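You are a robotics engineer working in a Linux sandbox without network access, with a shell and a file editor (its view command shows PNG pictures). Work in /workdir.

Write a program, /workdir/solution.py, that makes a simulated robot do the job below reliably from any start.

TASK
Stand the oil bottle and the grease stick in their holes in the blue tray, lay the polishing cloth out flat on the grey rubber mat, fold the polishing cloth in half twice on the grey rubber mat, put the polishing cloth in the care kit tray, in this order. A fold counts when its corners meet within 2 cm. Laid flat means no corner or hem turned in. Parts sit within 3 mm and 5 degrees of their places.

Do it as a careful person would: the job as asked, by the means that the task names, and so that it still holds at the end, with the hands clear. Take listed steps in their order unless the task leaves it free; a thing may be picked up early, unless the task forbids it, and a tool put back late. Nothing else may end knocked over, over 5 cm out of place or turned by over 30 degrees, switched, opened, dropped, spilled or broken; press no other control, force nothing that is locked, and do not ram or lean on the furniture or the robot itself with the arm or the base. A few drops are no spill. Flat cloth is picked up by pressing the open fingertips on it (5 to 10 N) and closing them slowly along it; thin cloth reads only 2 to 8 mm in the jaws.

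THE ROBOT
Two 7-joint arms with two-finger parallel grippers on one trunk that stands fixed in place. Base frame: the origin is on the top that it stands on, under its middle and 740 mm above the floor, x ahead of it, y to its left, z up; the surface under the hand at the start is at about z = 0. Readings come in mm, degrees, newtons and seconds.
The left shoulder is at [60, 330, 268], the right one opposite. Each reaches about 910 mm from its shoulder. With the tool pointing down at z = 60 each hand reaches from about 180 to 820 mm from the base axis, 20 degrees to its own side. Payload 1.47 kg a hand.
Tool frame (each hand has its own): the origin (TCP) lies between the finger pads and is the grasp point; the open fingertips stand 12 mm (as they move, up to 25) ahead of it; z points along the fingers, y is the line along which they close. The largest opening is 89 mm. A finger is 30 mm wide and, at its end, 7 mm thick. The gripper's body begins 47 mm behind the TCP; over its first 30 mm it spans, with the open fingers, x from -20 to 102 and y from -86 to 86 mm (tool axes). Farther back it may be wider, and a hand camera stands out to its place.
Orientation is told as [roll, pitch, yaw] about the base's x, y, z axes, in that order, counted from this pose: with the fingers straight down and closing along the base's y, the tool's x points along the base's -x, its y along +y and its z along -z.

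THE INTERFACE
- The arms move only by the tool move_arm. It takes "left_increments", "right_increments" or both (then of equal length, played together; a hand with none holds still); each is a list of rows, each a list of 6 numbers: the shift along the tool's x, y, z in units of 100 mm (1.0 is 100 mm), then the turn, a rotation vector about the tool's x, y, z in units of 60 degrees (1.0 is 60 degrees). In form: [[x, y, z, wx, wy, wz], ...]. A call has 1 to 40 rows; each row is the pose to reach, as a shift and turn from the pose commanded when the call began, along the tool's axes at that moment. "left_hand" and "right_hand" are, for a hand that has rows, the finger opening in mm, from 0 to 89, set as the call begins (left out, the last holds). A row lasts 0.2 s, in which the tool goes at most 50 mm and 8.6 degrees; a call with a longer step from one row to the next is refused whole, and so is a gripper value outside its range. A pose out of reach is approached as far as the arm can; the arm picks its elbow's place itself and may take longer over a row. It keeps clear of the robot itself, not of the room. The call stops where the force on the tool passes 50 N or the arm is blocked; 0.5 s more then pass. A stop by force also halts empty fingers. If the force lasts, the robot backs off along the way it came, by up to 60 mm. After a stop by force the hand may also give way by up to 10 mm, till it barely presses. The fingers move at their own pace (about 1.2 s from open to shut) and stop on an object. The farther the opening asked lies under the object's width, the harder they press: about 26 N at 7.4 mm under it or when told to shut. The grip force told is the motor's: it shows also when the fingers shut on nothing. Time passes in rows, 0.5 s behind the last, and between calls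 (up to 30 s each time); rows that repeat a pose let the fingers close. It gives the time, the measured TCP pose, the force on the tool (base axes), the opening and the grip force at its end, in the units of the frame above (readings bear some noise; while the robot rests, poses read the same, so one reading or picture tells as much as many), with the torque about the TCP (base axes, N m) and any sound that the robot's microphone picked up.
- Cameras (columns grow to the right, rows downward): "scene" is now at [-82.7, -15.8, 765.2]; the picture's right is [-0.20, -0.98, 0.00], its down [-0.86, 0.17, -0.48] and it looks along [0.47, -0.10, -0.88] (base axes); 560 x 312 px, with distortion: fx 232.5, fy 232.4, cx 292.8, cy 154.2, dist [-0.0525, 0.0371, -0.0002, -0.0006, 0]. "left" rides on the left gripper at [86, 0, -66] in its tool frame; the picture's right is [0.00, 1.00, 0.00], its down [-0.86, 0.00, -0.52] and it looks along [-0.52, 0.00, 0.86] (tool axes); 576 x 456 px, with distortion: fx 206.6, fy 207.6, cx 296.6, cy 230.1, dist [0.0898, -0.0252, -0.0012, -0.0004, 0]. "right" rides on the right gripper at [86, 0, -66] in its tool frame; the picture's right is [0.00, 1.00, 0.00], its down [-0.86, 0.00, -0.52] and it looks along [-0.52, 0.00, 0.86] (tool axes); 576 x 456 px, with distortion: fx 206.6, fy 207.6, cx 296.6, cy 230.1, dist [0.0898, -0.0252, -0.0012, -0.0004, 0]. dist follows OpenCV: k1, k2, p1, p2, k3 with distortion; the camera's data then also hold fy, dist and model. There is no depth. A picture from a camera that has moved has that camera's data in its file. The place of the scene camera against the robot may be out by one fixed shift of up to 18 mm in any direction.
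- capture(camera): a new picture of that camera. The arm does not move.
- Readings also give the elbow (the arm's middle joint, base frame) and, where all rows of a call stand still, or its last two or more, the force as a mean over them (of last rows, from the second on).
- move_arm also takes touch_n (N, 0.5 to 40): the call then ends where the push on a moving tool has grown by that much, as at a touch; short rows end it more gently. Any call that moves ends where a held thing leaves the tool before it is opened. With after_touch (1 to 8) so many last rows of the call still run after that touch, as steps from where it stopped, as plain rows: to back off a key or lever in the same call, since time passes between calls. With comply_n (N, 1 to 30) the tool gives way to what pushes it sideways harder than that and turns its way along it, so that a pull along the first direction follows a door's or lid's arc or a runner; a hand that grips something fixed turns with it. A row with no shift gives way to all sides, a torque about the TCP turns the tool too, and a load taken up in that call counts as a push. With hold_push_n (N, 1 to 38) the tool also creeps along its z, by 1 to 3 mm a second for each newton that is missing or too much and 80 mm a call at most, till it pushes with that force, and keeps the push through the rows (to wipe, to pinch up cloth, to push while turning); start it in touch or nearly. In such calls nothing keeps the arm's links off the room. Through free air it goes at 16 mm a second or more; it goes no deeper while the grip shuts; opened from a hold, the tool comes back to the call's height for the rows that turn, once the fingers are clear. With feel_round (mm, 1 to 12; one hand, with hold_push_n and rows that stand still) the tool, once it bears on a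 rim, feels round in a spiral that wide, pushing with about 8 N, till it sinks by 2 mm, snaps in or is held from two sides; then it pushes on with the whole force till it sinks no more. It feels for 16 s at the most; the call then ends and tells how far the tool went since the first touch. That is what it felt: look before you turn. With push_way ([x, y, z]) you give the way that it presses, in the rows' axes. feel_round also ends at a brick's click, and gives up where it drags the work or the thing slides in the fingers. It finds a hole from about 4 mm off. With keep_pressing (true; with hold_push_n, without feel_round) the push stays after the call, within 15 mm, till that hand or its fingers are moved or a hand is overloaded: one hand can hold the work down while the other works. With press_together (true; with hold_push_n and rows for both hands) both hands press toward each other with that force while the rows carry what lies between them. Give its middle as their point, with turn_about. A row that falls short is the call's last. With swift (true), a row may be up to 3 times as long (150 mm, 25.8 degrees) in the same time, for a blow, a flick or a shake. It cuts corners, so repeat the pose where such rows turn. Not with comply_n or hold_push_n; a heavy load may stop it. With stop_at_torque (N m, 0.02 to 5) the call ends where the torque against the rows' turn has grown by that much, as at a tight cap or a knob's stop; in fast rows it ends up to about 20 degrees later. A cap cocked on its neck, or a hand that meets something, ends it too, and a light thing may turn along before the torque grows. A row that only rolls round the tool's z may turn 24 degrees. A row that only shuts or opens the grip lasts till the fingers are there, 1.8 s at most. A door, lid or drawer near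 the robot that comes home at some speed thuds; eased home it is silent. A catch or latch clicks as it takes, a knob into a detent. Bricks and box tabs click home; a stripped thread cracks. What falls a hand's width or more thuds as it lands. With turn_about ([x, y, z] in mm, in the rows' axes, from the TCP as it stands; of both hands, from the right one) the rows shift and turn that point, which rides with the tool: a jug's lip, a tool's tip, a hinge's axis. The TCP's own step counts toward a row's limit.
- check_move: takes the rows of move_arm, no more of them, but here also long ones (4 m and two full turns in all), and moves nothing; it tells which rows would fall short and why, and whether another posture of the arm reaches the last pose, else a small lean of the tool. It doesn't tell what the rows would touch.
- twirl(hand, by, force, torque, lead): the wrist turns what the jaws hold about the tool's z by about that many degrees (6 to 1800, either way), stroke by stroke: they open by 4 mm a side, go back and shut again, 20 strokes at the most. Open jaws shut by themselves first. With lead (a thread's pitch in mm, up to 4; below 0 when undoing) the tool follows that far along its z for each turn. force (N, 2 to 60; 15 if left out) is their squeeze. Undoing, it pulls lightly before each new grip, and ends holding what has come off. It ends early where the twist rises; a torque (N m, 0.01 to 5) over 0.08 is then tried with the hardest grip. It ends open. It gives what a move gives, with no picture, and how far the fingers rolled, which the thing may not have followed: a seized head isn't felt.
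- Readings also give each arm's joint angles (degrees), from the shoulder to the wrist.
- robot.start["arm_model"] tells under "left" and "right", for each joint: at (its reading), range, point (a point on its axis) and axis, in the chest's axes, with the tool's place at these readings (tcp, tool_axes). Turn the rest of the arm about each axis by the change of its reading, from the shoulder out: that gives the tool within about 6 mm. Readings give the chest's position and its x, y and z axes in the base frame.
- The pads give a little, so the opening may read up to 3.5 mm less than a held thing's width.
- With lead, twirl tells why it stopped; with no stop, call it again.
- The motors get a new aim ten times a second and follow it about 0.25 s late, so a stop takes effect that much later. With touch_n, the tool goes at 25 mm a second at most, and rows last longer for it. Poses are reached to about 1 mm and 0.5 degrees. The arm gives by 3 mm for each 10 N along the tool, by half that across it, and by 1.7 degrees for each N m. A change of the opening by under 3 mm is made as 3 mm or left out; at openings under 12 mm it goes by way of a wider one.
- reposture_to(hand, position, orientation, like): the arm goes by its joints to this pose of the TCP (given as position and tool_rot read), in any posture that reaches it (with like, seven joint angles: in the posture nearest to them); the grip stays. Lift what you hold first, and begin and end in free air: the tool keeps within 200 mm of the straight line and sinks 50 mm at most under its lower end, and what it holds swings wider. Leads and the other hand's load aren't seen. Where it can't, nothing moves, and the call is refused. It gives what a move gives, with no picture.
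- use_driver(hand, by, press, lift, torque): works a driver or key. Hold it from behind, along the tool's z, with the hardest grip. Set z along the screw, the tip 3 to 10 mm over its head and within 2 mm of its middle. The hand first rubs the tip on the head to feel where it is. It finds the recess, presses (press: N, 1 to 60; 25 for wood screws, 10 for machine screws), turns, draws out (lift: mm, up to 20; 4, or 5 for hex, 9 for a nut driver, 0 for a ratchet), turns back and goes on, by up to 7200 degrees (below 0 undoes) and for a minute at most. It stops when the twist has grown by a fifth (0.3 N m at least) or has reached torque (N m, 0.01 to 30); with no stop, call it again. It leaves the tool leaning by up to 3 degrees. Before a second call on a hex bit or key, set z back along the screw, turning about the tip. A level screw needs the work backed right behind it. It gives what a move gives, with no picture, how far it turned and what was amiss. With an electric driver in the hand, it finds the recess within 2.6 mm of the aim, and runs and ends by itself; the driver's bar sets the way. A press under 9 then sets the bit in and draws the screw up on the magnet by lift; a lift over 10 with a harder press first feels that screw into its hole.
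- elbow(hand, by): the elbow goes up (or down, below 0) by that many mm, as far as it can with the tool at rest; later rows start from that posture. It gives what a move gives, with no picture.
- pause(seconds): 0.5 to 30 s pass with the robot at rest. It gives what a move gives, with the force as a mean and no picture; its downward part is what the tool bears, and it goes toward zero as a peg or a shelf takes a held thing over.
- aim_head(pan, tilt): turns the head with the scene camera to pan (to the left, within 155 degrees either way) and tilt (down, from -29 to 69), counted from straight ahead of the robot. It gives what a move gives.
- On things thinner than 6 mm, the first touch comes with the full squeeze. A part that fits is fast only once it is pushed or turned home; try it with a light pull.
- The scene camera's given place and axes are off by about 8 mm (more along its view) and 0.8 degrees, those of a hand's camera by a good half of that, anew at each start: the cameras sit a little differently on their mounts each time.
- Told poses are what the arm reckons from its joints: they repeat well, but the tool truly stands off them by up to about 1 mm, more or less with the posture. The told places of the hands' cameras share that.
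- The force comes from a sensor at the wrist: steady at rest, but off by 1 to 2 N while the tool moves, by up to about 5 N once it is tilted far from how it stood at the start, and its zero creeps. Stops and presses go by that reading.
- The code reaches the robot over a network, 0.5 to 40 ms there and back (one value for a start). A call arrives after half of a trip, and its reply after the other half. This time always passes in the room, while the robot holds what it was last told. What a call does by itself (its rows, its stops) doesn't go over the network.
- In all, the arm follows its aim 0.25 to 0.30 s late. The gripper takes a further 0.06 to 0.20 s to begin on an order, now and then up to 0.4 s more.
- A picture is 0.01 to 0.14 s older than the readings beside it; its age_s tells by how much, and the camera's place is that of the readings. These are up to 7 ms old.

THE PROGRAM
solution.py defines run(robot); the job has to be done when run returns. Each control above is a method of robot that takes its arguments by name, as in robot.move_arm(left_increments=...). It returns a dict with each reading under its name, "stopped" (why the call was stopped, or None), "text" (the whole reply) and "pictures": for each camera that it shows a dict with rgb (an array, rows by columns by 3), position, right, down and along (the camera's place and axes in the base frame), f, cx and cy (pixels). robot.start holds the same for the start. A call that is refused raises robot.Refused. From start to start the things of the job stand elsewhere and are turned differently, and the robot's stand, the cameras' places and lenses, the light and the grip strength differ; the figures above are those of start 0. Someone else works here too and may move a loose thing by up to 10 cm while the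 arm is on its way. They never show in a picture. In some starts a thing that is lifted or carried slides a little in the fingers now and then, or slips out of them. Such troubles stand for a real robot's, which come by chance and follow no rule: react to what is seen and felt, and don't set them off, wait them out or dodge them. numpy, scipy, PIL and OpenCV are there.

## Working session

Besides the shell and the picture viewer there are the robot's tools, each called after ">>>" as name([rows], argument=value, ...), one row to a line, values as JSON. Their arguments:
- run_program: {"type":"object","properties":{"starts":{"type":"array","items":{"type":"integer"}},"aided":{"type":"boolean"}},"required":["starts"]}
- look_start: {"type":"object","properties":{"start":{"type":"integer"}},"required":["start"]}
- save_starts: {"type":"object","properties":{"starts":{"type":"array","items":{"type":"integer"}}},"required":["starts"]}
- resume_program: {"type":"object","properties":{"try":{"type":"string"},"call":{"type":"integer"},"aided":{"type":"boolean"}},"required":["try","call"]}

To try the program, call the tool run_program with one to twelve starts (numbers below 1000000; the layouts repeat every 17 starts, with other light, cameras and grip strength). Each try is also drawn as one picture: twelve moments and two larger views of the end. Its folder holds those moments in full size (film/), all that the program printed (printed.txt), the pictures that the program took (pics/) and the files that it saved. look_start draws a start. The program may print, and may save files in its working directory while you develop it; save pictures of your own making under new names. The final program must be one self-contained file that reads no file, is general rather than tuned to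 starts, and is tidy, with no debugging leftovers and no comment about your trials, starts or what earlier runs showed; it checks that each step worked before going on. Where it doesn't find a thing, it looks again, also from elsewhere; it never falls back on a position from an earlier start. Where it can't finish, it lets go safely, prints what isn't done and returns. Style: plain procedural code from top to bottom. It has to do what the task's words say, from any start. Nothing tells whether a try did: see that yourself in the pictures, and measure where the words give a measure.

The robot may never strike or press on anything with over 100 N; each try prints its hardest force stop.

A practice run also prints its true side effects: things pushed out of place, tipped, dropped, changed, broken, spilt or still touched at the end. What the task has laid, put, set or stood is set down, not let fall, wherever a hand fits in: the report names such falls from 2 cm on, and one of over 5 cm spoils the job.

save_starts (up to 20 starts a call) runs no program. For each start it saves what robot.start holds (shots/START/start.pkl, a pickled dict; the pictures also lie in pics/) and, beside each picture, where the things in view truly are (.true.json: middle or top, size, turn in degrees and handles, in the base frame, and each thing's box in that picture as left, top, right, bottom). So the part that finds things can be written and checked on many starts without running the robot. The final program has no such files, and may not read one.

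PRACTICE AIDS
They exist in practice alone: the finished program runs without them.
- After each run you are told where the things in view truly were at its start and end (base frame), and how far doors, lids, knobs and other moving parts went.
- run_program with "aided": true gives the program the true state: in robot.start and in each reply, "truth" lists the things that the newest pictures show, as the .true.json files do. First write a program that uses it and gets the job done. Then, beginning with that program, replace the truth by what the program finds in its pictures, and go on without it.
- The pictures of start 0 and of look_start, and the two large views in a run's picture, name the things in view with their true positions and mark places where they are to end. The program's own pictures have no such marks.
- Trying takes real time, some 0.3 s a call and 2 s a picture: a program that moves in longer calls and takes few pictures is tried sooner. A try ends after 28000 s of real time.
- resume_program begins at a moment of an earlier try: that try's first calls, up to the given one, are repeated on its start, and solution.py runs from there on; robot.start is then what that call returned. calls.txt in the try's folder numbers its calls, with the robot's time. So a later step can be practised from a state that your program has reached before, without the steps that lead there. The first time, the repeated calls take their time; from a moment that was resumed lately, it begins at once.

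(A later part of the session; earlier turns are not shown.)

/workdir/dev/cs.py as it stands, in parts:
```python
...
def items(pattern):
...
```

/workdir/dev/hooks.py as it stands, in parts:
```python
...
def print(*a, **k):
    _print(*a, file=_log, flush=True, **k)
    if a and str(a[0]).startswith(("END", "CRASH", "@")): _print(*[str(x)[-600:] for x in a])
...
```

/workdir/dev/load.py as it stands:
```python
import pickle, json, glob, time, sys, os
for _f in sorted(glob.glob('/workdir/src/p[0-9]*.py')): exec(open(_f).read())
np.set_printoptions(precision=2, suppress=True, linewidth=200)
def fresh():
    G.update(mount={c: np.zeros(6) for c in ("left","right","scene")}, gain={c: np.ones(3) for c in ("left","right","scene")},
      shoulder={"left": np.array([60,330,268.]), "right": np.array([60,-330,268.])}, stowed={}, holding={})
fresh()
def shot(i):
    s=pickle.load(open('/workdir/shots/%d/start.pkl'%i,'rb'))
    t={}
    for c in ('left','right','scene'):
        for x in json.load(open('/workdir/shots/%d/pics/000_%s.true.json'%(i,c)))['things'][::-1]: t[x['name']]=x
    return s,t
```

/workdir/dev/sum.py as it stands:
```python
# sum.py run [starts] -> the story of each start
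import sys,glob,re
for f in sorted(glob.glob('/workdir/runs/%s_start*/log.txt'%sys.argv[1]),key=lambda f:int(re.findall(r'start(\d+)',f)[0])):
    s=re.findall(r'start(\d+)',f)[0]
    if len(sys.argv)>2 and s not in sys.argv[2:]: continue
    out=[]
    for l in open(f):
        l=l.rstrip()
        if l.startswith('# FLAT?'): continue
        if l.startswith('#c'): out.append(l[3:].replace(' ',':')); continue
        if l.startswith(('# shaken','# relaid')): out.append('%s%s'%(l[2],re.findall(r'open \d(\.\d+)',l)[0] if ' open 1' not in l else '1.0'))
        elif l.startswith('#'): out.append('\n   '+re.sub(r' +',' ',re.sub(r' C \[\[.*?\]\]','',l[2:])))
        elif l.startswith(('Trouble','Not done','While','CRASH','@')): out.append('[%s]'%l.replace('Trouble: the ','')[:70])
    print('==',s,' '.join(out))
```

```bash
cd /workdir; sed -n 220,236p runs/090_start58/log.txt | cut -c1-330; echo; grep -h -B3 "^# STOP" runs/090_start71/log.txt runs/089*/log.txt runs/088*/log.txt | cut -c1-300 | head -70; python3 - <<'E'
import pickle,glob,numpy as np
f=sorted(glob.glob('/workdir/shots/*/start.pkl'))[0]
s=pickle.load(open(f,'rb'))
for h in ('left','right'):
    m=s['arm_model'][h]
    print(h,{k:np.round(v,1).tolist() for k,v in m.items() if k in('at','range','point')})
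E
```

```text
  299.1 move_arm<release | r [ 291.4 -213.1   54.3] [   0    0 -170] F[0 0 0] g49.9/0  C [[442,-4,4],[303,-224,12],[431,-45,12],[252,153,1]] top 48 open 0.45
  300.3 move_arm<travel | r [ 290.4 -212.5  150.6] [   0    0 -170] F[0 0 0] g49.9/0  
  302.6 move_arm<travel | r [487.9 -31.  263.9] [   0    0 -170] F[0 0 0] g88.9/0  
  PIC v027_r_look_at_cloth-pinch_tip-shake_
  305.0 move_arm<travel | r [ 304.7 -208.8  112.2] [   0    0 -163] F[0 0 0] g54.1/0  
  PIC v028_r_pinch_corners-pinch_tip-shake_
>> tip_near (<>, [ 309.3 -222. ], [-0.3  1. ], 25) -> [ 304.9 -230. ] (cpu 0.0, real 1095)
>> on_one_level (<>, ([ 304.9 -230. ], [-0.3  1. ], 197.45), 42, 54) -> ([ 304.9 -230. ], [-0.3  1. ], 197.45) (cpu 0.0, real 1095)
  307.0 move_arm<close_on | r [ 300.7 -216.    30.2] [  -1    0 -163] F[0 0 0] g54.1/0  C [[442,-4,4],[304,-223,12],[431,-45,12],[252,153,1]] top 48 open 0.44
  308.8 move_arm<press_on | r [ 301.1 -215.7   22.6] [  -1    0 -162] F[-2 -2  9] g54.9/3  C [[442,-4,4],[309,-223,13],[431,-45,12],[252,153,1]] top 48 open 0.44
  309.7 move_arm<close_on | r [ 298.6 -208.5   24.9] [  -2    0 -162] F[-2 -2  9] g38.7/2  C [[442,-4,4],[309,-223,13],[431,-45,12],[252,153,1]] top 48 open 0.44
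  310.6 move_arm<close_on | r [ 297.4 -203.    25.7] [  -2    0 -163] F[ 0 -4  7] g25.2/2  C [[442,-4,4],[306,-211,13],[431,-45,12],[252,153,1]] top 48 open 0.44
  311.6 move_arm<close_on | r [ 296.2 -197.6   25.7] [  -3    0 -162] F[-1 -3  9] g12.7/1  C [[442,-4,4],[302,-200,14],[431,-45,12],[252,153,1]] top 48 open 0.43
  313.0 move_arm<close_on | r [ 293.9 -193.1   25.7] [  -4    0 -162] F[ 0 -2  4] g2.9/7 stopped in row 2 (right hand): the force on the tool passed its limit at 50 N (the reading C [[442,-4,4],[297,-192,19],[431,-45,12],[252,153,1]] top 48 open 0.43
# STOP stopped in row 2 (right hand): the force on the tool passed its limit at 50 N (the readings are from after the stop); th [33.4, -11.4, 6.8, 163.0, 2.3, 28.3, -124.5] [17.1, -10.0, 14.5, 169.0, 18.5, 21.2, -3.5]
  314.0 move_arm<take_up | r [ 294.2 -193.5   39.4] [  -4    0 -162] F[0 0 0] g2.9/7  C [[442,-4,4],[297,-192,33],[431,-45,12],[252,153,1]] top 48 open 0.43
>> close_on ({right: ([ 304.9 -230. ], [-0.3  1. ], 197.45)}, {right: <>}, 8) -> None (cpu 0.0, real 1127)

  166.7 move_arm<press_on | l [ 258.5 -128.1   24.2] [ -1   0 128] F[-2  4 10] g55.4/2  C [[71,-188,1],[102,-72,1],[257,-110,4],[270,-213,1]] top 70 open 0.31
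  168.2 move_arm<close_on | l [ 256.7 -130.4   26.6] [ -1   0 128] F[ 3  6 12] g40.2/5  C [[71,-188,1],[102,-72,1],[255,-110,4],[271,-214,1]] top 70 open 0.31
  169.2 move_arm<close_on | l [ 256.7 -130.    27.8] [ -2   0 128] F[0 2 3] g24.6/1 stopped in row 2 (left hand): the force on the tool passed its limit at 50 N (the readings C [[71,-188,1],[102,-72,1],[255,-109,5],[271,-215,1]] top 70 open 0.31
# STOP stopped in row 2 (left hand): the force on the tool passed its limit at 50 N (the readings are from after the stop); the [-63.6, -37.6, 128.8, 118.7, 40.9, 44.0, -11.9] [10.3, -22.4, -29.7, 124.0, -10.9, 76.2, 56.3]
  170.5 move_arm<close_on | l [ 254.9 -132.5   28.2] [ -1   0 128] F[0 0 2] g14.4/2 stopped in row 2 (left hand): the force on the tool passed its limit at 50 N (the readings C [[71,-188,1],[102,-72,1],[256,-110,4],[271,-215,1]] top 69 open 0.30
# STOP stopped in row 2 (left hand): the force on the tool passed its limit at 50 N (the readings are from after the stop); the [-63.8, -37.7, 129.0, 118.4, 41.2, 44.3, -11.9] [10.3, -22.4, -29.7, 124.0, -10.9, 76.2, 56.3]
--
#c <31,27,24,22,17,10,8,7>
>> in_reach ({left: (([400.8  94.4  88. ], <(3, 3)>), ([440.7  96.6  38. ], <(3, 3)>)), right: (([206.8  83.5  88. ], <(3, 3)>), ([166.9  81.2  38. ], <(3, 3)>))}) -> True (cpu 0.0, real 2839)
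  929.5 move_arm<travel | l [380.2 127.  192.3] [ -1   5 103] F[0 0 0] g0.0/0 | r [369.7 -46.4 180.4] [  -6    1 -120] F[0 0 0] g0.0/20 stopped in row 15 (left hand): the force on the tool passed its limit at 60 N (the reading 
# STOP stopped in row 15 (left hand): the force on the tool passed its limit at 60 N (the readings are from after the stop) (ha [34.2, -17.8, -3.2, 142.2, 2.6, 51.9, -47.4] [10.9, -6.4, 28.3, 131.3, 10.7, 55.6, -26.7]
--
#c <31,28,25,21,18,9,9,9,6>
>> in_reach ({left: (([402.   94.7  88. ], <(3, 3)>), ([441.9  97.1  38. ], <(3, 3)>)), right: (([208.   83.1  88. ], <(3, 3)>), ([168.1  80.7  38. ], <(3, 3)>))}) -> True (cpu 0.0, real 2851)
  938.1 move_arm<travel | l [368.6 122.1 178.9] [-3  2 93] F[ 1  0 -1] g0.0/0 | r [346.1 -11.3 179.2] [  -5    2 -112] F[ 0 -1  1] g0.0/21 stopped in row 15 (left hand): the force on the tool passed its limit at 52 N (the reading 
# STOP stopped in row 15 (left hand): the force on the tool passed its limit at 52 N (the readings are from after the stop) (ha [34.8, -17.7, -0.6, 144.3, -0.8, 50.3, -52.5] [16.7, -5.0, 28.6, 130.3, 9.3, 54.6, -28.4]
--
#c <31,27,24,21,18,9,9,8,6>
>> in_reach ({left: (([402.   95.2  88. ], <(3, 3)>), ([441.9  97.5  38. ], <(3, 3)>)), right: (([207.6  83.9  88. ], <(3, 3)>), ([167.6  81.5  38. ], <(3, 3)>))}) -> True (cpu 0.0, real 2862)
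  947.1 move_arm<travel | l [371.7 118.4 178.7] [-4  4 88] F[ 0 -1  1] g0.0/19 | r [351.3 -12.4 182.4] [  -6    4 -112] F[ 3 -3  3] g0.8/1 stopped in row 15 (right hand): the force on the tool passed its limit at 68 N (the readin 
# STOP stopped in row 15 (right hand): the force on the tool passed its limit at 68 N (the readings are from after the stop) (h [34.7, -18.5, -1.1, 145.8, 1.4, 46.9, -59.2] [18.4, -5.1, 25.4, 130.2, 11.5, 54.4, -31.4]
--
#c <30,28,25,21,18,10,9,8,7>
>> in_reach ({left: (([401.6  94.4  88. ], <(3, 3)>), ([441.5  96.6  38. ], <(3, 3)>)), right: (([207.3  83.5  88. ], <(3, 3)>), ([167.3  81.2  38. ], <(3, 3)>))}) -> True (cpu 0.0, real 2874)
  956.0 move_arm<travel | l [368.5 118.3 181.2] [-4  4 86] F[-2  1 -1] g0.0/0 | r [350.2 -16.9 176.8] [  -8    2 -112] F[-1  0 -2] g0.0/22 stopped in row 15 (left hand): the force on the tool passed its limit at 68 N (the reading 
# STOP stopped in row 15 (left hand): the force on the tool passed its limit at 68 N (the readings are from after the stop) (ha [33.9, -19.4, -0.2, 146.2, 2.2, 47.3, -61.3] [19.3, -3.8, 23.9, 129.6, 11.4, 56.0, -31.9]
--
#c <30,28,25,21,18,9,9,8,7>
>> in_reach ({left: (([401.7  94.8  88. ], <(3, 3)>), ([441.6  97.2  38. ], <(3, 3)>)), right: (([207.7  83.2  88. ], <(3, 3)>), ([167.8  80.8  38. ], <(3, 3)>))}) -> True (cpu 0.0, real 2889)
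  965.1 move_arm<travel | l [368.7 121.1 174.7] [-3  3 88] F[-5  3 -1] g0.0/21 | r [344.4 -13.7 177.4] [  -6    2 -111] F[ 4 -2 -3] g7.7/2 stopped in row 16 (right hand): the force on the tool passed its limit at 67 N (the readin 
# STOP stopped in row 16 (right hand): the force on the tool passed its limit at 67 N (the readings are from after the stop) (h [32.3, -17.9, 1.1, 145.6, 2.2, 48.0, -59.8] [20.9, -4.6, 23.7, 130.3, 10.2, 55.4, -30.3]
--
#c <30,28,25,21,18,10,8,8,7>
>> in_reach ({left: (([401.8  94.5  88. ], <(3, 3)>), ([441.7  96.8  38. ], <(3, 3)>)), right: (([207.3  83.4  88. ], <(3, 3)>), ([167.4  81.2  38. ], <(3, 3)>))}) -> True (cpu 0.0, real 2904)
  974.1 move_arm<travel | l [370.  119.7 176.7] [-3  2 89] F[ 0  1 -1] g0.0/23 | r [345.2 -14.5 178.1] [  -5    2 -111] F[0 0 1] g0.0/0 stopped in row 16 (right hand): the force on the tool passed its limit at 66 N (the readin 
# STOP stopped in row 16 (right hand): the force on the tool passed its limit at 66 N (the readings are from after the stop) (h [31.2, -17.0, 2.7, 144.1, 1.3, 49.6, -57.6] [21.8, -4.9, 23.3, 130.5, 8.9, 55.0, -29.2]
--
#c <30,28,25,21,19,10,9,9,7>
>> in_reach ({left: (([402.   93.9  88. ], <(3, 3)>), ([441.9  96.1  38. ], <(3, 3)>)), right: (([207.9  82.9  88. ], <(3, 3)>), ([168.   80.6  38. ], <(3, 3)>))}) -> True (cpu 0.0, real 2920)
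  983.0 move_arm<travel | l [369.  118.4 178.4] [-3  3 87] F[0 1 0] g5.1/1 | r [348.3 -17.3 175.2] [  -6    2 -111] F[0 0 0] g0.0/20 stopped in row 15 (left hand): the force on the tool passed its limit at 68 N (the reading 
# STOP stopped in row 15 (left hand): the force on the tool passed its limit at 68 N (the readings are from after the stop) (ha [31.0, -17.8, 3.0, 144.7, 2.2, 49.0, -60.2] [22.0, -4.5, 22.1, 130.6, 9.7, 54.7, -30.5]
--
#c <30,28,25,21,18,10,9,8,6>
>> in_reach ({left: (([402.   94.1  88. ], <(3, 3)>), ([441.9  96.3  38. ], <(3, 3)>)), right: (([207.7  83.   88. ], <(3, 3)>), ([167.8  80.8  38. ], <(3, 3)>))}) -> True (cpu 0.0, real 2934)
  991.9 move_arm<travel | l [368.8 117.2 180.8] [-4  3 87] F[0 1 0] g0.0/0 | r [350.2 -17.7 177.2] [  -6    2 -110] F[0 0 0] g0.0/22 stopped in row 15 (left hand): the force on the tool passed its limit at 67 N (the reading 
# STOP stopped in row 15 (left hand): the force on the tool passed its limit at 67 N (the readings are from after the stop) (ha [30.4, -18.4, 3.6, 145.0, 2.8, 48.5, -60.7] [22.3, -4.4, 21.7, 130.3, 9.4, 55.0, -31.2]
--
#c <31,28,26,21,19,10,9,8,7>
>> in_reach ({left: (([401.6  94.2  88. ], <(3, 3)>), ([441.5  96.5  38. ], <(3, 3)>)), right: (([207.4  83.1  88. ], <(3, 3)>), ([167.5  80.8  38. ], <(3, 3)>))}) -> True (cpu 0.0, real 2947)
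  1000.8 move_arm<travel | l [364.9 121.8 179.2] [-3  2 89] F[0 2 0] g4.8/1 | r [341.1 -11.2 179.7] [  -5    2 -110] F[ 0 -3  2] g0.0/23 stopped in row 15 (left hand): the force on the tool passed its limit at 56 N (the reading 
# STOP stopped in row 15 (left hand): the force on the tool passed its limit at 56 N (the readings are from after the stop) (ha [29.5, -18.5, 4.5, 144.9, 2.4, 50.1, -58.4] [23.6, -5.4, 22.4, 130.9, 8.8, 54.6, -29.4]
--
#c <30,28,25,21,18,9,9,9,7>
>> in_reach ({left: (([402.1  94.4  88. ], <(3, 3)>), ([442.   96.7  38. ], <(3, 3)>)), right: (([207.9  83.4  88. ], <(3, 3)>), ([168.   81.1  38. ], <(3, 3)>))}) -> True (cpu 0.0, real 2959)
  1009.9 move_arm<travel | l [368.8 119.4 178.2] [-3  3 87] F[0 1 0] g0.0/22 | r [347.8 -14.6 173.8] [  -7    2 -111] F[-1  1 -1] g0.0/0 stopped in row 15 (right hand): the force on the tool passed its limit at 66 N (the readin 
# STOP stopped in row 15 (right hand): the force on the tool passed its limit at 66 N (the readings are from after the stop) (h [29.3, -18.3, 4.4, 145.3, 3.4, 48.3, -61.4] [22.8, -4.1, 21.3, 130.6, 10.5, 54.5, -31.3]
--
#c <30,27,25,21,18,9,9,8,6>
>> in_reach ({left: (([401.9  94.4  88. ], <(3, 3)>), ([441.9  96.7  38. ], <(3, 3)>)), right: (([207.6  83.2  88. ], <(3, 3)>), ([167.7  80.9  38. ], <(3, 3)>))}) -> True (cpu 0.0, real 2974)
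  1018.8 move_arm<travel | l [371.4 117.8 181.2] [-2  2 88] F[-2  1  1] g0.0/21 | r [347.2 -15.  180.8] [  -4    2 -109] F[ 1 -1  0] g0.0/0 stopped in row 16 (right hand): the force on the tool passed its limit at 51 N (the readin 
# STOP stopped in row 16 (right hand): the force on the tool passed its limit at 51 N (the readings are from after the stop) (h [28.5, -16.8, 5.2, 143.0, 2.9, 50.8, -60.1] [23.6, -5.5, 21.6, 130.9, 8.0, 54.3, -30.8]
--
#c <30,27,25,21,18,10,9,8,7>
>> in_reach ({left: (([401.6  94.4  88. ], <(3, 3)>), ([441.6  96.7  38. ], <(3, 3)>)), right: (([207.5  83.   88. ], <(3, 3)>), ([167.6  80.7  38. ], <(3, 3)>))}) -> True (cpu 0.0, real 2987)
  1027.9 move_arm<travel | l [370.5 116.9 182.8] [-2  2 88] F[0 0 0] g0.0/20 | r [346.3 -16.5 181.8] [  -4    2 -109] F[0 0 1] g0.0/0 stopped in row 15 (right hand): the force on the tool passed its limit at 50 N (the readin 
# STOP stopped in row 15 (right hand): the force on the tool passed its limit at 50 N (the readings are from after the stop) (h [28.2, -16.7, 5.9, 142.5, 2.7, 51.6, -59.6] [23.8, -5.6, 21.2, 130.7, 8.1, 55.0, -30.5]
--
#c <30,28,26,21,18,10,9,8,6>
>> in_reach ({left: (([401.8  94.4  88. ], <(3, 3)>), ([441.7  96.7  38. ], <(3, 3)>)), right: (([207.8  83.4  88. ], <(3, 3)>), ([167.8  81.2  38. ], <(3, 3)>))}) -> True (cpu 0.0, real 3004)
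  1037.0 move_arm<travel | l [368.5 118.8 179.3] [-3  3 87] F[0 1 0] g0.0/0 | r [349.1 -16.1 174.9] [  -6    2 -111] F[-1  1  0] g0.0/22 stopped in row 15 (left hand): the force on the tool passed its limit at 68 N (the reading 
left {'at': [48.8, -16.5, -11.1, 122.5, -3.3, 73.7, -141.0], 'range': [[-175.0, 175.0], [-116.0, 118.0], [-175.0, 175.0], [-3.0, 181.0], [-175.0, 175.0], [-95.0, 178.0], [-175.0, 175.0]], 'point': [[60.0, 330.0, 0.0], [60.0, 330.0, 0.0], [5.1, 392.6, 280.9], [45.2, 362.2, 295.6], [320.3, 145.0, 274.1], [320.3, 145.0, 274.1], [379.5, 97.2, 177.1]]}
right {'at': [63.8, -33.5, -37.7, 128.9, -20.1, 79.4, -145.2], 'range': [[-175.0, 175.0], [-116.0, 118.0], [-175.0, 175.0], [-3.0, 181.0], [-175.0, 175.0], [-95.0, 178.0], [-175.0, 175.0]], 'point': [[60.0, -330.0, 0.0], [60.0, -330.0, 0.0], [-11.6, -475.2, 244.3], [32.5, -458.3, 267.2], [335.1, -280.3, 275.7], [335.1, -280.3, 275.7], [397.5, -236.9, 178.8]]}
```

```bash
cd /workdir; grep -h "^# STOP" runs/090*/log.txt runs/089*/log.txt | cut -c1-330; grep -n "313\.\|312\." runs/090_start58/calls.txt | cut -c1-500 | head -4; cat runs/090_start58/printed.txt | tail -12 | cut -c1-300; grep -rn "STOP" dev/*.py | head -3
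```

```text
# STOP stopped in row 5 (left hand): the force on the tool passed its limit at 50 N (the readings are from after the stop); the [39.0, -9.0, 25.1, 166.6, 10.1, 21.6, -33.6] [21.9, 41.4, 27.8, 97.6, -25.0, 47.1, -31.1]
# STOP stopped in row 5 (left hand): the force on the tool passed its limit at 50 N (the readings are from after the stop); the [38.9, -8.8, 25.2, 166.4, 9.9, 21.7, -33.4] [22.0, 41.5, 27.8, 97.4, -25.0, 47.3, -31.1]
# STOP stopped in row 3 (left hand): the force on the tool passed its limit at 50 N (the readings are from after the stop); the [38.9, -8.9, 25.2, 166.5, 10.0, 21.7, -33.5] [22.0, 41.6, 27.7, 97.3, -25.0, 47.3, -31.1]
# STOP stopped in row 2 (left hand): the arm was blocked (hand on the robot's body); the commanded pose is now the measured one [-8.2, -30.3, 5.9, 170.9, 2.9, 69.6, 38.3] [0.8, 8.2, 73.6, 141.5, -13.4, 36.9, 130.7]
# STOP stopped in row 6 (left hand): the force on the tool passed its limit at 50 N (the readings are from after the stop); the [32.5, -13.8, 41.4, 168.6, 23.2, 23.7, 4.7] [-40.7, -19.8, 13.4, 124.3, 4.8, 75.0, 101.5]
# STOP stopped in row 2 (right hand): the force on the tool passed its limit at 50 N (the readings are from after the stop); th [33.4, -11.4, 6.8, 163.0, 2.3, 28.3, -124.5] [17.1, -10.0, 14.5, 169.0, 18.5, 21.2, -3.5]
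178:178 313.0 s move_arm
END C [[677,240,7],[671,218,5],[669,220,15],[676,239,5]] top 28 open 0.26 r [ 389 -267   47] t0 g [ 273 -380   32] t0 real 1981
dev/x4.py:47:    if s and "touch_n" not in k and "left the tool" not in s: print("# STOP", s[:120], reading("left", "joint angles"), reading("right", "joint angles"))
dev/x5.py:25:    if s and "touch_n" not in k and "left the tool" not in s: print("# STOP", s[:120], reading("left", "joint angles"), reading("right", "joint angles"))
dev/x6.py:33:    if s and "touch_n" not in k and "left the tool" not in s: print("# STOP", s[:120], reading("left", "joint angles"), reading("right", "joint angles"))
```

```bash
cd /workdir; ls runs/090_start58/v028* runs/090_start58/film; python3 dev/sum.py 090 2>/dev/null | cut -c1-260 | head -70
```

```text
runs/090_start58/v028_r_pinch_corners-pinch_tip-shake_.pkl

runs/090_start58/film:
00_0s.png
01_26s.png
02_53s.png
03_81s.png
04_109s.png
05_141s.png
06_201s.png
07_254s.png
08_319s.png
09_396s.png
10_553s.png
11_614s.png
== 53 <> s.95 <13,12,11,9,7,7,6> P8/16=0.97 <8,8,8,6> P7/7=0.97 <8,6> P7/7=0.97 <8,7,5> 3:f5(1,z1) 2:f10(11,z4) 2:f8(9,z4) 2:f6(7,z4) 2:f7(8,z4) 1:f51(36,z26) 1:f50(32,z26) 1:f11(3,z13) 1:f10(2,z14) 0:f2(1,z4) 
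   FLAT sides [330. 326. 335. 332.] z [ 4. 14. 4. 1.] t352 top 14 open 0.98 
   FOLD1 T-B ( -1 out 2) zB 4 zT 5 | T-B ( 4 out -6) zB 4 zT 4 t388 top 16 open 0.51 
   FOLD2 r42 ( -9 2 z 5) ( 4 -2 z 4) ( 5 1 z 9) ( -8 -3 z11) max 15 t434 top 19 open 0.27 BOT16~[14,4] LAG[14,0]~[13,5] 
   STROKED [[-16.0, 0.0]] (-10 2 z 4) ( 3 -2 z 4) ( 6 0 z 7) ( 3 -4 z 9) max 16 t459 top 21 open 0.27 LAG[3,2]~[3,6] 
   pinched g4.8 (-12 2 z 4) ( 4 -2 z 4) ( 7 0 z 7) ( 4 -4 z 9) max 19 t489 top 38 open 0.23 gap4.0 
   DRAWN 59 ( -8 2 z 4) ( 3 -2 z 4) ( 5 -1 z 9) ( -0 -4 z10) max 14 t495 top 19 open 0.27 BOT11~[13,4] LAG[3,0]~[5,6] 
   pinched g6.8 ( -9 2 z 4) ( 3 -2 z 4) ( 5 -0 z 8) ( 0 -3 z10) max 15 t517 top 39 open 0.22 gap6.0 
   DRAWN 56 ( -7 2 z 5) ( 3 -1 z 5) ( 4 -1 z10) ( 1 -5 z11) max 13 t526 top 19 open 0.27 BOT8~[11,3] LAG[0,0]~[3,7] 
   STOWED ( -7 2 z 5) ( 3 -1 z 5) ( 4 -1 z10) ( 1 -5 z11) max 13 t532 top 19 open 0.27
== 54 <> s.94 <21,18,14,14,12,9> 
   STOP stopped in row 5 (left hand): the force on the tool passed its limit at 50 N (the readings are from after the stop); the [39.0, -9.0, 25.1, 166.6, 10.1, 21.6, -33.6] [21.9, 41.4, 27.8, 97.6, -25.0, 47.1, -31.1] 
   STOP stopped in row 5 (left hand): the force on the tool passed its limit at 50 N (the readings are from after the stop); the [38.9, -8.8, 25.2, 166.4, 9.9, 21.7, -33.4] [22.0, 41.5, 27.8, 97.4, -25.0, 47.3, -31.1] 
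   STOP stopped in row 3 (left hand): the force on the tool passed its limit at 50 N (the readings are from after the stop); the [38.9, -8.9, 25.2, 166.5, 10.0, 21.7, -33.5] [22.0, 41.6, 27.7, 97.3, -25.0, 47.3, -31.1] [fingertips met nothing to press on] <20,
   STOP stopped in row 2 (left hand): the arm was blocked (hand on the robot's body); the commanded pose is now the measured one [-8.2, -30.3, 5.9, 170.9, 2.9, 69.6, 38.3] [0.8, 8.2, 73.6, 141.5, -13.4, 36.9, 130.7] [arm was stopped: stopped in row 2 (left han
   STOP stopped in row 6 (left hand): the force on the tool passed its limit at 50 N (the readings are from after the stop); the [32.5, -13.8, 41.4, 168.6, 23.2, 23.7, 4.7] [-40.7, -19.8, 13.4, 124.3, 4.8, 75.0, 101.5] 3:f39(39,z6) 3:f42(41,z5)
== 55 <> s.39 <> s.95 <17,16,15,11,7> P10/21=0.98 <> 2:f9(5,z4) 2:f6(2,z4) 2:f5(1,z4) 1:f17(13,z14) 1:f6(7,z13) 0:f7(10,z4) 0:f7(9,z4) 0:f7(10,z4) 0:f7(9,z4) 3:f6(5,z4) 
   FLAT sides [326. 332. 337. 334.] z [ 4. 13. 4. 4.] t413 top 13 open 0.98 
   FOLD1 T-B ( 4 out -1) zB 4 zT 4 | T-B ( 2 out -1) zB 6 zT 6 t453 top 18 open 0.51 
   FOLD2 r42 ( -6 -2 z 4) ( 1 -1 z 5) ( 4 2 z 5) ( -6 2 z 9) max 11 t501 top 23 open 0.27 BOT16~[10,4] LAG[12,0]~[10,0] 
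   STROKED [[-14.0, 0.0]] ( -7 -2 z 4) ( 1 -1 z 5) ( 5 2 z 5) ( 4 0 z 9) max 13 t528 top 24 open 0.27 LAG[5,0]~[1,2] 
   pinched g11.2 ( -7 -1 z 4) ( 1 -0 z 5) ( 6 2 z 4) ( 4 1 z 9) max 13 t570 top 30 open 0.22 gap10.0 
   DRAWN 59 ( -4 -1 z 4) ( 1 -1 z 5) ( 3 1 z 6) ( -2 0 z 9) max 8 t575 top 27 open 0.26 BOT9~[7,2] LAG[4,0]~[5,1] 
   pinched g12.0 ( -5 -1 z 4) ( 1 -1 z 5) ( 3 1 z 6) ( -2 1 z 9) max 8 t617 top 26 open 0.23 gap11.5 
   DRAWN 56 ( -3 -1 z 5) ( 1 1 z 6) ( 2 0 z 8) (-12 7 z10) max 16 t626 top 23 open 0.26 BOT10~[5,8] LAG[17,0]~[15,0] REJECT15 
   STOWED ( -3 -1 z 5) ( 1 1 z 6) ( 2 0 z 8) (-12 7 z10) max 16 t632 top 23 open 0.26
== 56 <> s.68 <> r1.0 <> 3:f18(10,z15) 3:f6(2,z12) 0:f4(5,z5) 1:f8(5,z17) 1:f9(4,z17) 1:f8(4,z17) 1:f8(5,z17) 2:f2(4,z5) 
   FLAT sides [330. 332. 337. 336.] z [ 5. 17. 5. 12.] t290 top 17 open 1.00 
   FOLD1 T-B ( -1 out -5) zB 4 zT14 | T-B ( 3 out 3) zB 4 zT 8 t328 top 18 open 0.52 
   FOLD2 r42 ( -6 -1 z 4) ( 0 2 z 6) ( 5 -0 z 7) ( -5 -1 z17) max 14 t375 top 34 open 0.26 BOT13~[11,3] LAG[8,4]~[10,3] 
   STROKED [[-10.0, 1.0]] ( -6 -1 z 4) ( -0 2 z 6) ( 7 -0 z 7) ( -0 -2 z17) max 14 t399 top 33 open 0.26 LAG[0,3]~[7,4] 
   pinched g12.5 ( -9 -0 z 4) ( 2 1 z 5) ( 8 -1 z 5) ( 3 -3 z17) max 18 t431 top 38 open 0.23 gap11.9 
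   DRAWN 59 ( -9 -0 z 4) ( 1 1 z 6) ( 7 -1 z 7) ( 2 -3 z17) max 17 t436 top 33 open 0.26 BOT10~[16,2] LAG[0,0]~[5,4] 
   pinched g5.2 ( -9 -1 z 4) ( 1 1 z 6) ( 7 -0 z 7) ( 2 -4 z17) max 17 t460 top 37 open 0.21 gap4.9 
   DRAWN 56 ( -4 -1 z 5) ( 1 1 z 7) ( 3 0 z 9) ( 1 -4 z18) max 14 t468 top 38 open 0.25 BOT9~[8,1] LAG[1,0]~[2,4] 
   STOWED ( -4 -1 z 5) ( 1 1 z 7) ( 3 0 z 9) ( 1 -4 z18) max 14 t474 top 38 open 0.25
== 57 <> s.84 <59,50,33,33,31,22,20,18,8> P53/37=0.84 <46,43,39,29,24,21,21,13,10,8> P46/26=0.89 <30,23,22,20,15,14,13,9,8> P12/23=0.90 <20,19,17,17,14,12,12,11,11> [right hand fell short of its aim] <23,21,21,19,16,16,15,12,9,7> r.98 <7,7> P6/7=0.98 <> 2:f5(4
   FLAT sides [328. 337. 334. 329.] z [8. 4. 4. 4.] t368 top 10 open 0.98 
   FOLD1 T-B ( 1 out 16) zB 7 zT 6 | T-B ( 17 out -15) zB 4 zT 4 t412 top 21 open 0.52 
   FOLD2 r42 (-31 1 z 5) ( 15 -1 z 5) ( 15 0 z12) ( 13 -9 z 9) max 47 t462 top 36 open 0.26 BOT14~[46,2] LAG[5,10]~[2,11] 
   STROKED [[-7.0, 9.0]] (-32 1 z 4) ( 15 -1 z 5) ( 16 1 z 9) ( 16 -0 z11) max 49 t485 top 32 open 0.26 LAG[4,0]~[0,2] 
   pinched g8.0 (-33 -0 z 4) ( 15 -1 z 5) ( 18 2 z 8) ( 20 -0 z 9) max 53 t526 top 46 open 0.22 gap4.8 
   DRAWN 59 (-23 1 z 5) ( 11 -2 z 5) ( 12 1 z 8) ( 14 -1 z 8) max 37 t532 top 48 open 0.24 BOT6~[37,4] LAG[0,1]~[0,3] 
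   pinched g12.5 (-26 1 z 4) ( 9 -2 z 4) ( 16 1 z 7) ( 18 -0 z 8) max 44 t582 top 36 open 0.23 gap12.0 
   DRAWN 56 (-25 7 z 9) ( 13 -4 z 6) ( 12 -2 z13) ( 10 -0 z12) max 40 t591 top 30 open 0.27 BOT18~[38,11] REJECT13 LAG[6,7]~[3,7] 
   STOWED (-25 7 z 9) ( 13 -4 z 6) ( 12 -2 z13) ( 10 -0 z12) max 40 t599 top 30 open 0.27
== 58 <> s.79 <> [left hand lost its hold] <> 
   STOP stopped in row 2 (right hand): the force on the tool passed its limit at 50 N (the readings are from after the stop); th [33.4, -11.4, 6.8, 163.0, 2.3, 28.3, -124.5] [17.1, -10.0, 14.5, 169.0, 18.5, 21.2, -3.5] s.98 <> 2:f2(4,z10) 1:f4(2,z8) 0:f6(7,z4)
   FLAT sides [327. 333. 332. 335.] z [ 4. 8. 10. 4.] t408 top 12 open 0.98 
   FOLD1 T-B ( 4 out -5) zB 4 zT17 | T-B ( 2 out -2) zB 7 zT 8 t445 top 19 open 0.51 
   FOLD2 r35 ( -5 3 z 4) ( 0 4 z 5) ( 4 -8 z 6) (-16 4 z17) max 26 t492 top 26 open 0.26 BOT10~[9,12] LAG[0,1]~[20,0] 
   pinched g5.7 ( -6 4 z 4) ( 1 4 z 5) ( 6 -8 z 7) (-10 3 z17) max 22 t536 top 39 open 0.22 gap3.1 
   DRAWN 59 ( -1 4 z 4) ( -2 4 z 6) ( 3 -7 z 7) (-16 5 z17) max 25 t541 top 33 open 0.26 BOT12~[5,12] LAG[24,0]~[19,0] 
   STROKED [[-22.0, -1.0]] ( -9 6 z 4) ( -5 4 z 5) ( 13 -10 z 4) ( -2 4 z17) max 27 t567 top 32 open 0.26 LAG[16,0]~[15,2] REJECT16 
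   pinched g8.1 ( -8 6 z 4) ( -5 4 z 5) ( 14 -10 z 4) ( -1 3 z18) max 27 t594 top 40 open 0.21 gap8.1 
   DRAWN 56 ( -6 4 z 5) ( -7 4 z 7) ( 13 -8 z 5) ( 13 -5 z15) max 23 t604 top 28 open 0.26 BOT10~[20,11] LAG[5,1]~[0,6] 
   STOWED ( -6 4 z 5) ( -7 4 z 7) ( 13 -8 z 5) ( 13 -5 z15) max 23 t610 top 28 open 0.26
== 59 <> [Trouble: no corner of the cloth was seen] <> s.75 <> r.99 <5> P5/8=0.99 <6> 1:f22(16,z15) 1:f6(4,z13) 1:f6(3,z13) 0:f3(4,z4) 3:f23(21,z5) 3:f23(19,z10) 3:f20(16,z10) 3:f20(17,z10) r.99 <> 1:f5(4,z10) 0:f4(3,z4) 3:f13(10,z21) 3:f8(5,z9) 3:f5(4,z10) 2:
   FLAT sides [335. 336. 332. 332.] z [ 4. 10. 4. 10.] t616 top 11 open 1.00 
   FOLD1 T-B ( 0 out -4) zB 6 zT11 | T-B ( 4 out 1) zB 4 zT 6 t654 top 18 open 0.51 
   FOLD2 r35 ( -5 -2 z 4) ( 1 -1 z 5) ( 3 2 z11) ( -6 -4 z16) max 13 t701 top 24 open 0.26 BOT13~[8,4] LAG[10,6]~[9,6] 
   STROKED [[-12.0, 3.0]] ( -5 -2 z 4) ( 1 -1 z 5) ( 5 2 z11) ( 1 -2 z15) max 13 t725 top 25 open 0.26 LAG[8,2]~[4,4] 
   pinched g6.8 ( -7 -1 z 4) ( 2 -1 z 5) ( 5 2 z11) ( 2 -2 z15) max 14 t765 top 41 open 0.21 gap4.8 
   DRAWN 59 ( -3 1 z 6) ( 1 -1 z 7) ( 1 -1 z14) ( -9 -9 z18) max 17 t771 top 35 open 0.25 BOT7~[4,2] LAG[8,7]~[11,10] 
   STROKED [[-11.0, 4.0]] ( -3 1 z 6) ( 2 -1 z 7) ( 2 -1 z13) ( -3 -5 z18) max 13 t801 top 30 open 0.25 LAG[2,5]~[5,6] 
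   pinched g10.0 ( -4 1 z 7) ( 1 -1 z 8) ( 2 -1 z13) ( -2 -6 z18) max 13 t839 top 33 open 0.22 gap9.6 
   DRAWN 56 ( -3 2 z 8) ( 1 -1 z 9) ( 2 -1 z14) ( -5 -8 z19) max 15 t849 top 25 open 0.26 BOT7~[4,4] LAG[6,7]~[6,10] 
   STOWED ( -3 2 z 8) ( 1 -1 z 9) ( 2 -1 z14) ( -5 -8 z19) max 15 t856 top 25 open 0.26
== 60 <> s.99 <> 2:f3(2,z4) 1:f3(1,z9) 0:f10(6,z10) 0:f6(5,z9) 3:f5(7,z5) 
   FLAT sides [334. 333. 332. 334.] z [9. 9. 4. 5.] t206 top 12 open 1.00 
```

```bash
cd /workdir; cat dev/w2.py | head -50; ls runs/090_start57 | tail -42; cat dev/tv2.py | head -30; grep -n "FOLD1" runs/090_start57/log.txt | head
```

```text
# in-tray states: outline widths near the loose corner against the true layer offsets
exec(open('/workdir/dev/load.py').read())
import re
np.set_printoptions(precision=0)
def states(pattern):
    for folder in sorted(glob.glob('/workdir/runs/'+pattern)):
        L=open(folder+'/log.txt').read().split('\n'); order=None
        for l in L:
            if l.startswith('# FOLD2'):
                o=np.array(re.findall(r'\( *(-?\d+) +(-?\d+) z *(\d+)\)',l),float); c=np.array(eval(re.search(r'C (\[\[.*?\]\])',l).group(1)),float)
                dm=lambda p: length(p[:,None]-p[None])
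                order=list(min(itertools.permutations(range(4)),key=lambda k:np.abs(dm(c[list(k)])-dm(o)).sum()+np.abs(c[list(k),2]-o[:,2]).sum()))
            if l.startswith('# FLAT') or l.startswith('# TOP'): order=None
            m=re.match(r'  PIC (v\d+_\w_look_at_cloth\S+)',l)
            if m and order:
                d=pickle.load(open(folder+'/'+m.group(1)+'.pkl','rb')); G.update(d['G']); pic=prepared(d['pic'],d['cam'])
                t=[x for x in d['truth'] or [] if x['name']=='polishing cloth']
                if t: yield folder+'/'+m.group(1)+'.pkl', pic, t[0], np.array(t[0]['own_corners'])[order]
if __name__=='__main__':
  for f,pic,t,c in states(sys.argv[1]):
    out=cloth_outline(pic,t['centre'][:2],200,9)
    if in_bay(out)!=(sys.argv[2]=='bay') : continue
    box=box_of(out); k=length(box-c[:,:2].mean(0)).argmin(); corner=box[k]
    ax=unit(np.array([box[k]-box[k-1],box[k]-box[(k+1)%4]]))
    if abs(ax[1]@G['body'])>abs(ax[0]@G['body']): ax=ax[::-1]
    p=(out-corner)@ax.T; q=(c[:,:2]-corner)@ax.T
    res=[]
    for k in (0,1):
        near=(p[:,1-k]<-15)&(p[:,1-k]>-60)
        res.append(np.median(p[near&(p[:,k]>-50),k])-np.median(p[near&(p[:,k]<-120),k]))
    full=np.ptp(p,axis=0)
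    print(f.split('/')[-2][:3],f.split('/')[-2][9:].ljust(3),os.path.basename(f)[:4],'W',np.array(res),'box',full,'area %.3f'%(area(out)/330**2),' x',q[:,0]-q[:,0].max(),' y',q[:,1]-q[:,1].max(),'z',c[:,2],'max %.0f'%max(length(a-b) for a in c for b in c),'2D %.0f'%max(length(a[:2]-b[:2]) for a in c for b in c))
v008_s_survey-find_tray-worked.pkl
v009_l_find_tray-worked.pkl
v010_s_survey-find_cloth-pull_out.pkl
v011_r_look_at_cloth-find_cloth-pull_.pkl
v012_l_pinch_edge-shake_out-flatten-s.pkl
v013_r_look_at_cloth-pinch_tip-shake_.pkl
v014_r_pinch_corners-pinch_tip-shake_.pkl
v015_l_look_at_cloth-pinch_tip-shake_.pkl
v016_l_pinch_corners-pinch_tip-shake_.pkl
v017_l_look_at_cloth-find_cloth-pull_.pkl
v018_r_look_at_cloth-find_cloth-pull_.pkl
v019_l_look_at_cloth-find_cloth-pull_.pkl
v020_l_look_at_cloth-find_cloth-pull_.pkl
v021_l_look_at_cloth-find_cloth-pull_.pkl
v022_l_pinch_corners-lay_again-flatte.pkl
v023_r_pinch_corners-lay_again-flatte.pkl
v024_l_look_at_cloth-find_cloth-pull_.pkl
v025_r_look_at_cloth-find_cloth-pull_.pkl
v026_l_smooth_corner-flatten-see_to_c.pkl
v027_r_smooth_corner-flatten-see_to_c.pkl
v028_r_smooth_corner-flatten-see_to_c.pkl
v029_l_smooth_corner-flatten-see_to_c.pkl
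v030_l_smooth_corner-flatten-see_to_c.pkl
v031_r_look_at_cloth-find_cloth-fold.pkl
v032_l_hem_ahead-fold-see_to_cloth-wo.pkl
v033_r_hem_ahead-fold-see_to_cloth-wo.pkl
v034_r_look_at_cloth-find_cloth-fold.pkl
v035_l_hem_ahead-bare_lower_hem-fold-.pkl
v036_l_hem_ahead-bare_lower_hem-fold-.pkl
v037_l_look_at_cloth-find_cloth-even_.pkl
v038_l_top_layer_lag-top_layer_lag-ev.pkl
v039_l_top_layer_lag-top_layer_lag-ev.pkl
v040_r_look_at_cloth-find_cloth-settl.pkl
v041_l_draw_by_fold-draw_by_fold-sett.pkl
v042_r_look_at_cloth-find_cloth-even_.pkl
v043_l_top_layer_lag-top_layer_lag-ev.pkl
v044_l_find_tray-stow_cloth.pkl
v045_r_look_at_cloth-find_cloth-stow_.pkl
v046_l_draw_by_fold-draw_by_fold-stow.pkl
v047_l_find_tray-stow_cloth.pkl
v048_l_look_at_cloth-find_cloth-stow_.pkl
v049_l_top_layer_lag-top_layer_lag-st.pkl
# tv2.py cols half cell files... -> tmp/a.png top views about the true cloth centre (x up, y left)
exec(open('/workdir/dev/load.py').read())
def view(f,half,cell,mid=None,z=4):
    d=pickle.load(open(f,'rb')); G.update(d['G']); pic=prepared(d['pic'],d['cam'])
    t=[x for x in d['truth'] or [] if x['name']=='polishing cloth']
    t=t[0] if t else d['all'].get('polishing cloth')
    if mid is None: mid=t['centre'][:2] if t and half>150 else d['reading'][d['cam']+'_position'][:2] if t else G['cloth']
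    ground=grid(mid,half,cell); rc=project(pic,at(ground,z))
    im=np.stack([map_coordinates(pic['rgb'][...,k],rc,order=1) for k in (2,1,0)],-1).clip(0,255).astype(np.uint8).copy()
    for k,c in enumerate(t['own_corners'] if t else []):
        cv2.circle(im,tuple(np.int32(np.round((np.array(c[:2])-ground[0,0])/cell))[::-1].tolist()),4,[(0,0,255),(255,0,0),(255,0,255),(0,0,0)][k],1,cv2.LINE_AA)
    im=im[::-1,::-1].copy()
    lab=f.split('/')[-2].replace('_start',':')+' '+os.path.basename(f)[1:6]+' '+os.path.basename(f)[7:-4].replace('look_at_cloth-','')[:14]
    cv2.putText(im,lab,(3,12),0,0.4,(0,0,0),3);cv2.putText(im,lab,(3,12),0,0.4,(255,255,255),1)
    return im
def sheet(ims,cols):
    while len(ims)%cols: ims.append(np.zeros_like(ims[0]))
    cv2.imwrite('/workdir/tmp/a.png',np.vstack([np.hstack(ims[k:k+cols]) for k in range(0,len(ims),cols)]))
if __name__=='__main__' and len(sys.argv)>4:
    sheet([view(f,float(sys.argv[2]),float(sys.argv[3])) for f in sys.argv[4:]],int(sys.argv[1]))
308:# FOLD1 T-B (  1 out  16) zB 7 zT 6 | T-B ( 17 out -15) zB 4 zT 4 t412 C [[631,129,4],[333,-21,7],[319,-28,6],[610,136,4]] top 21 open 0.52
```

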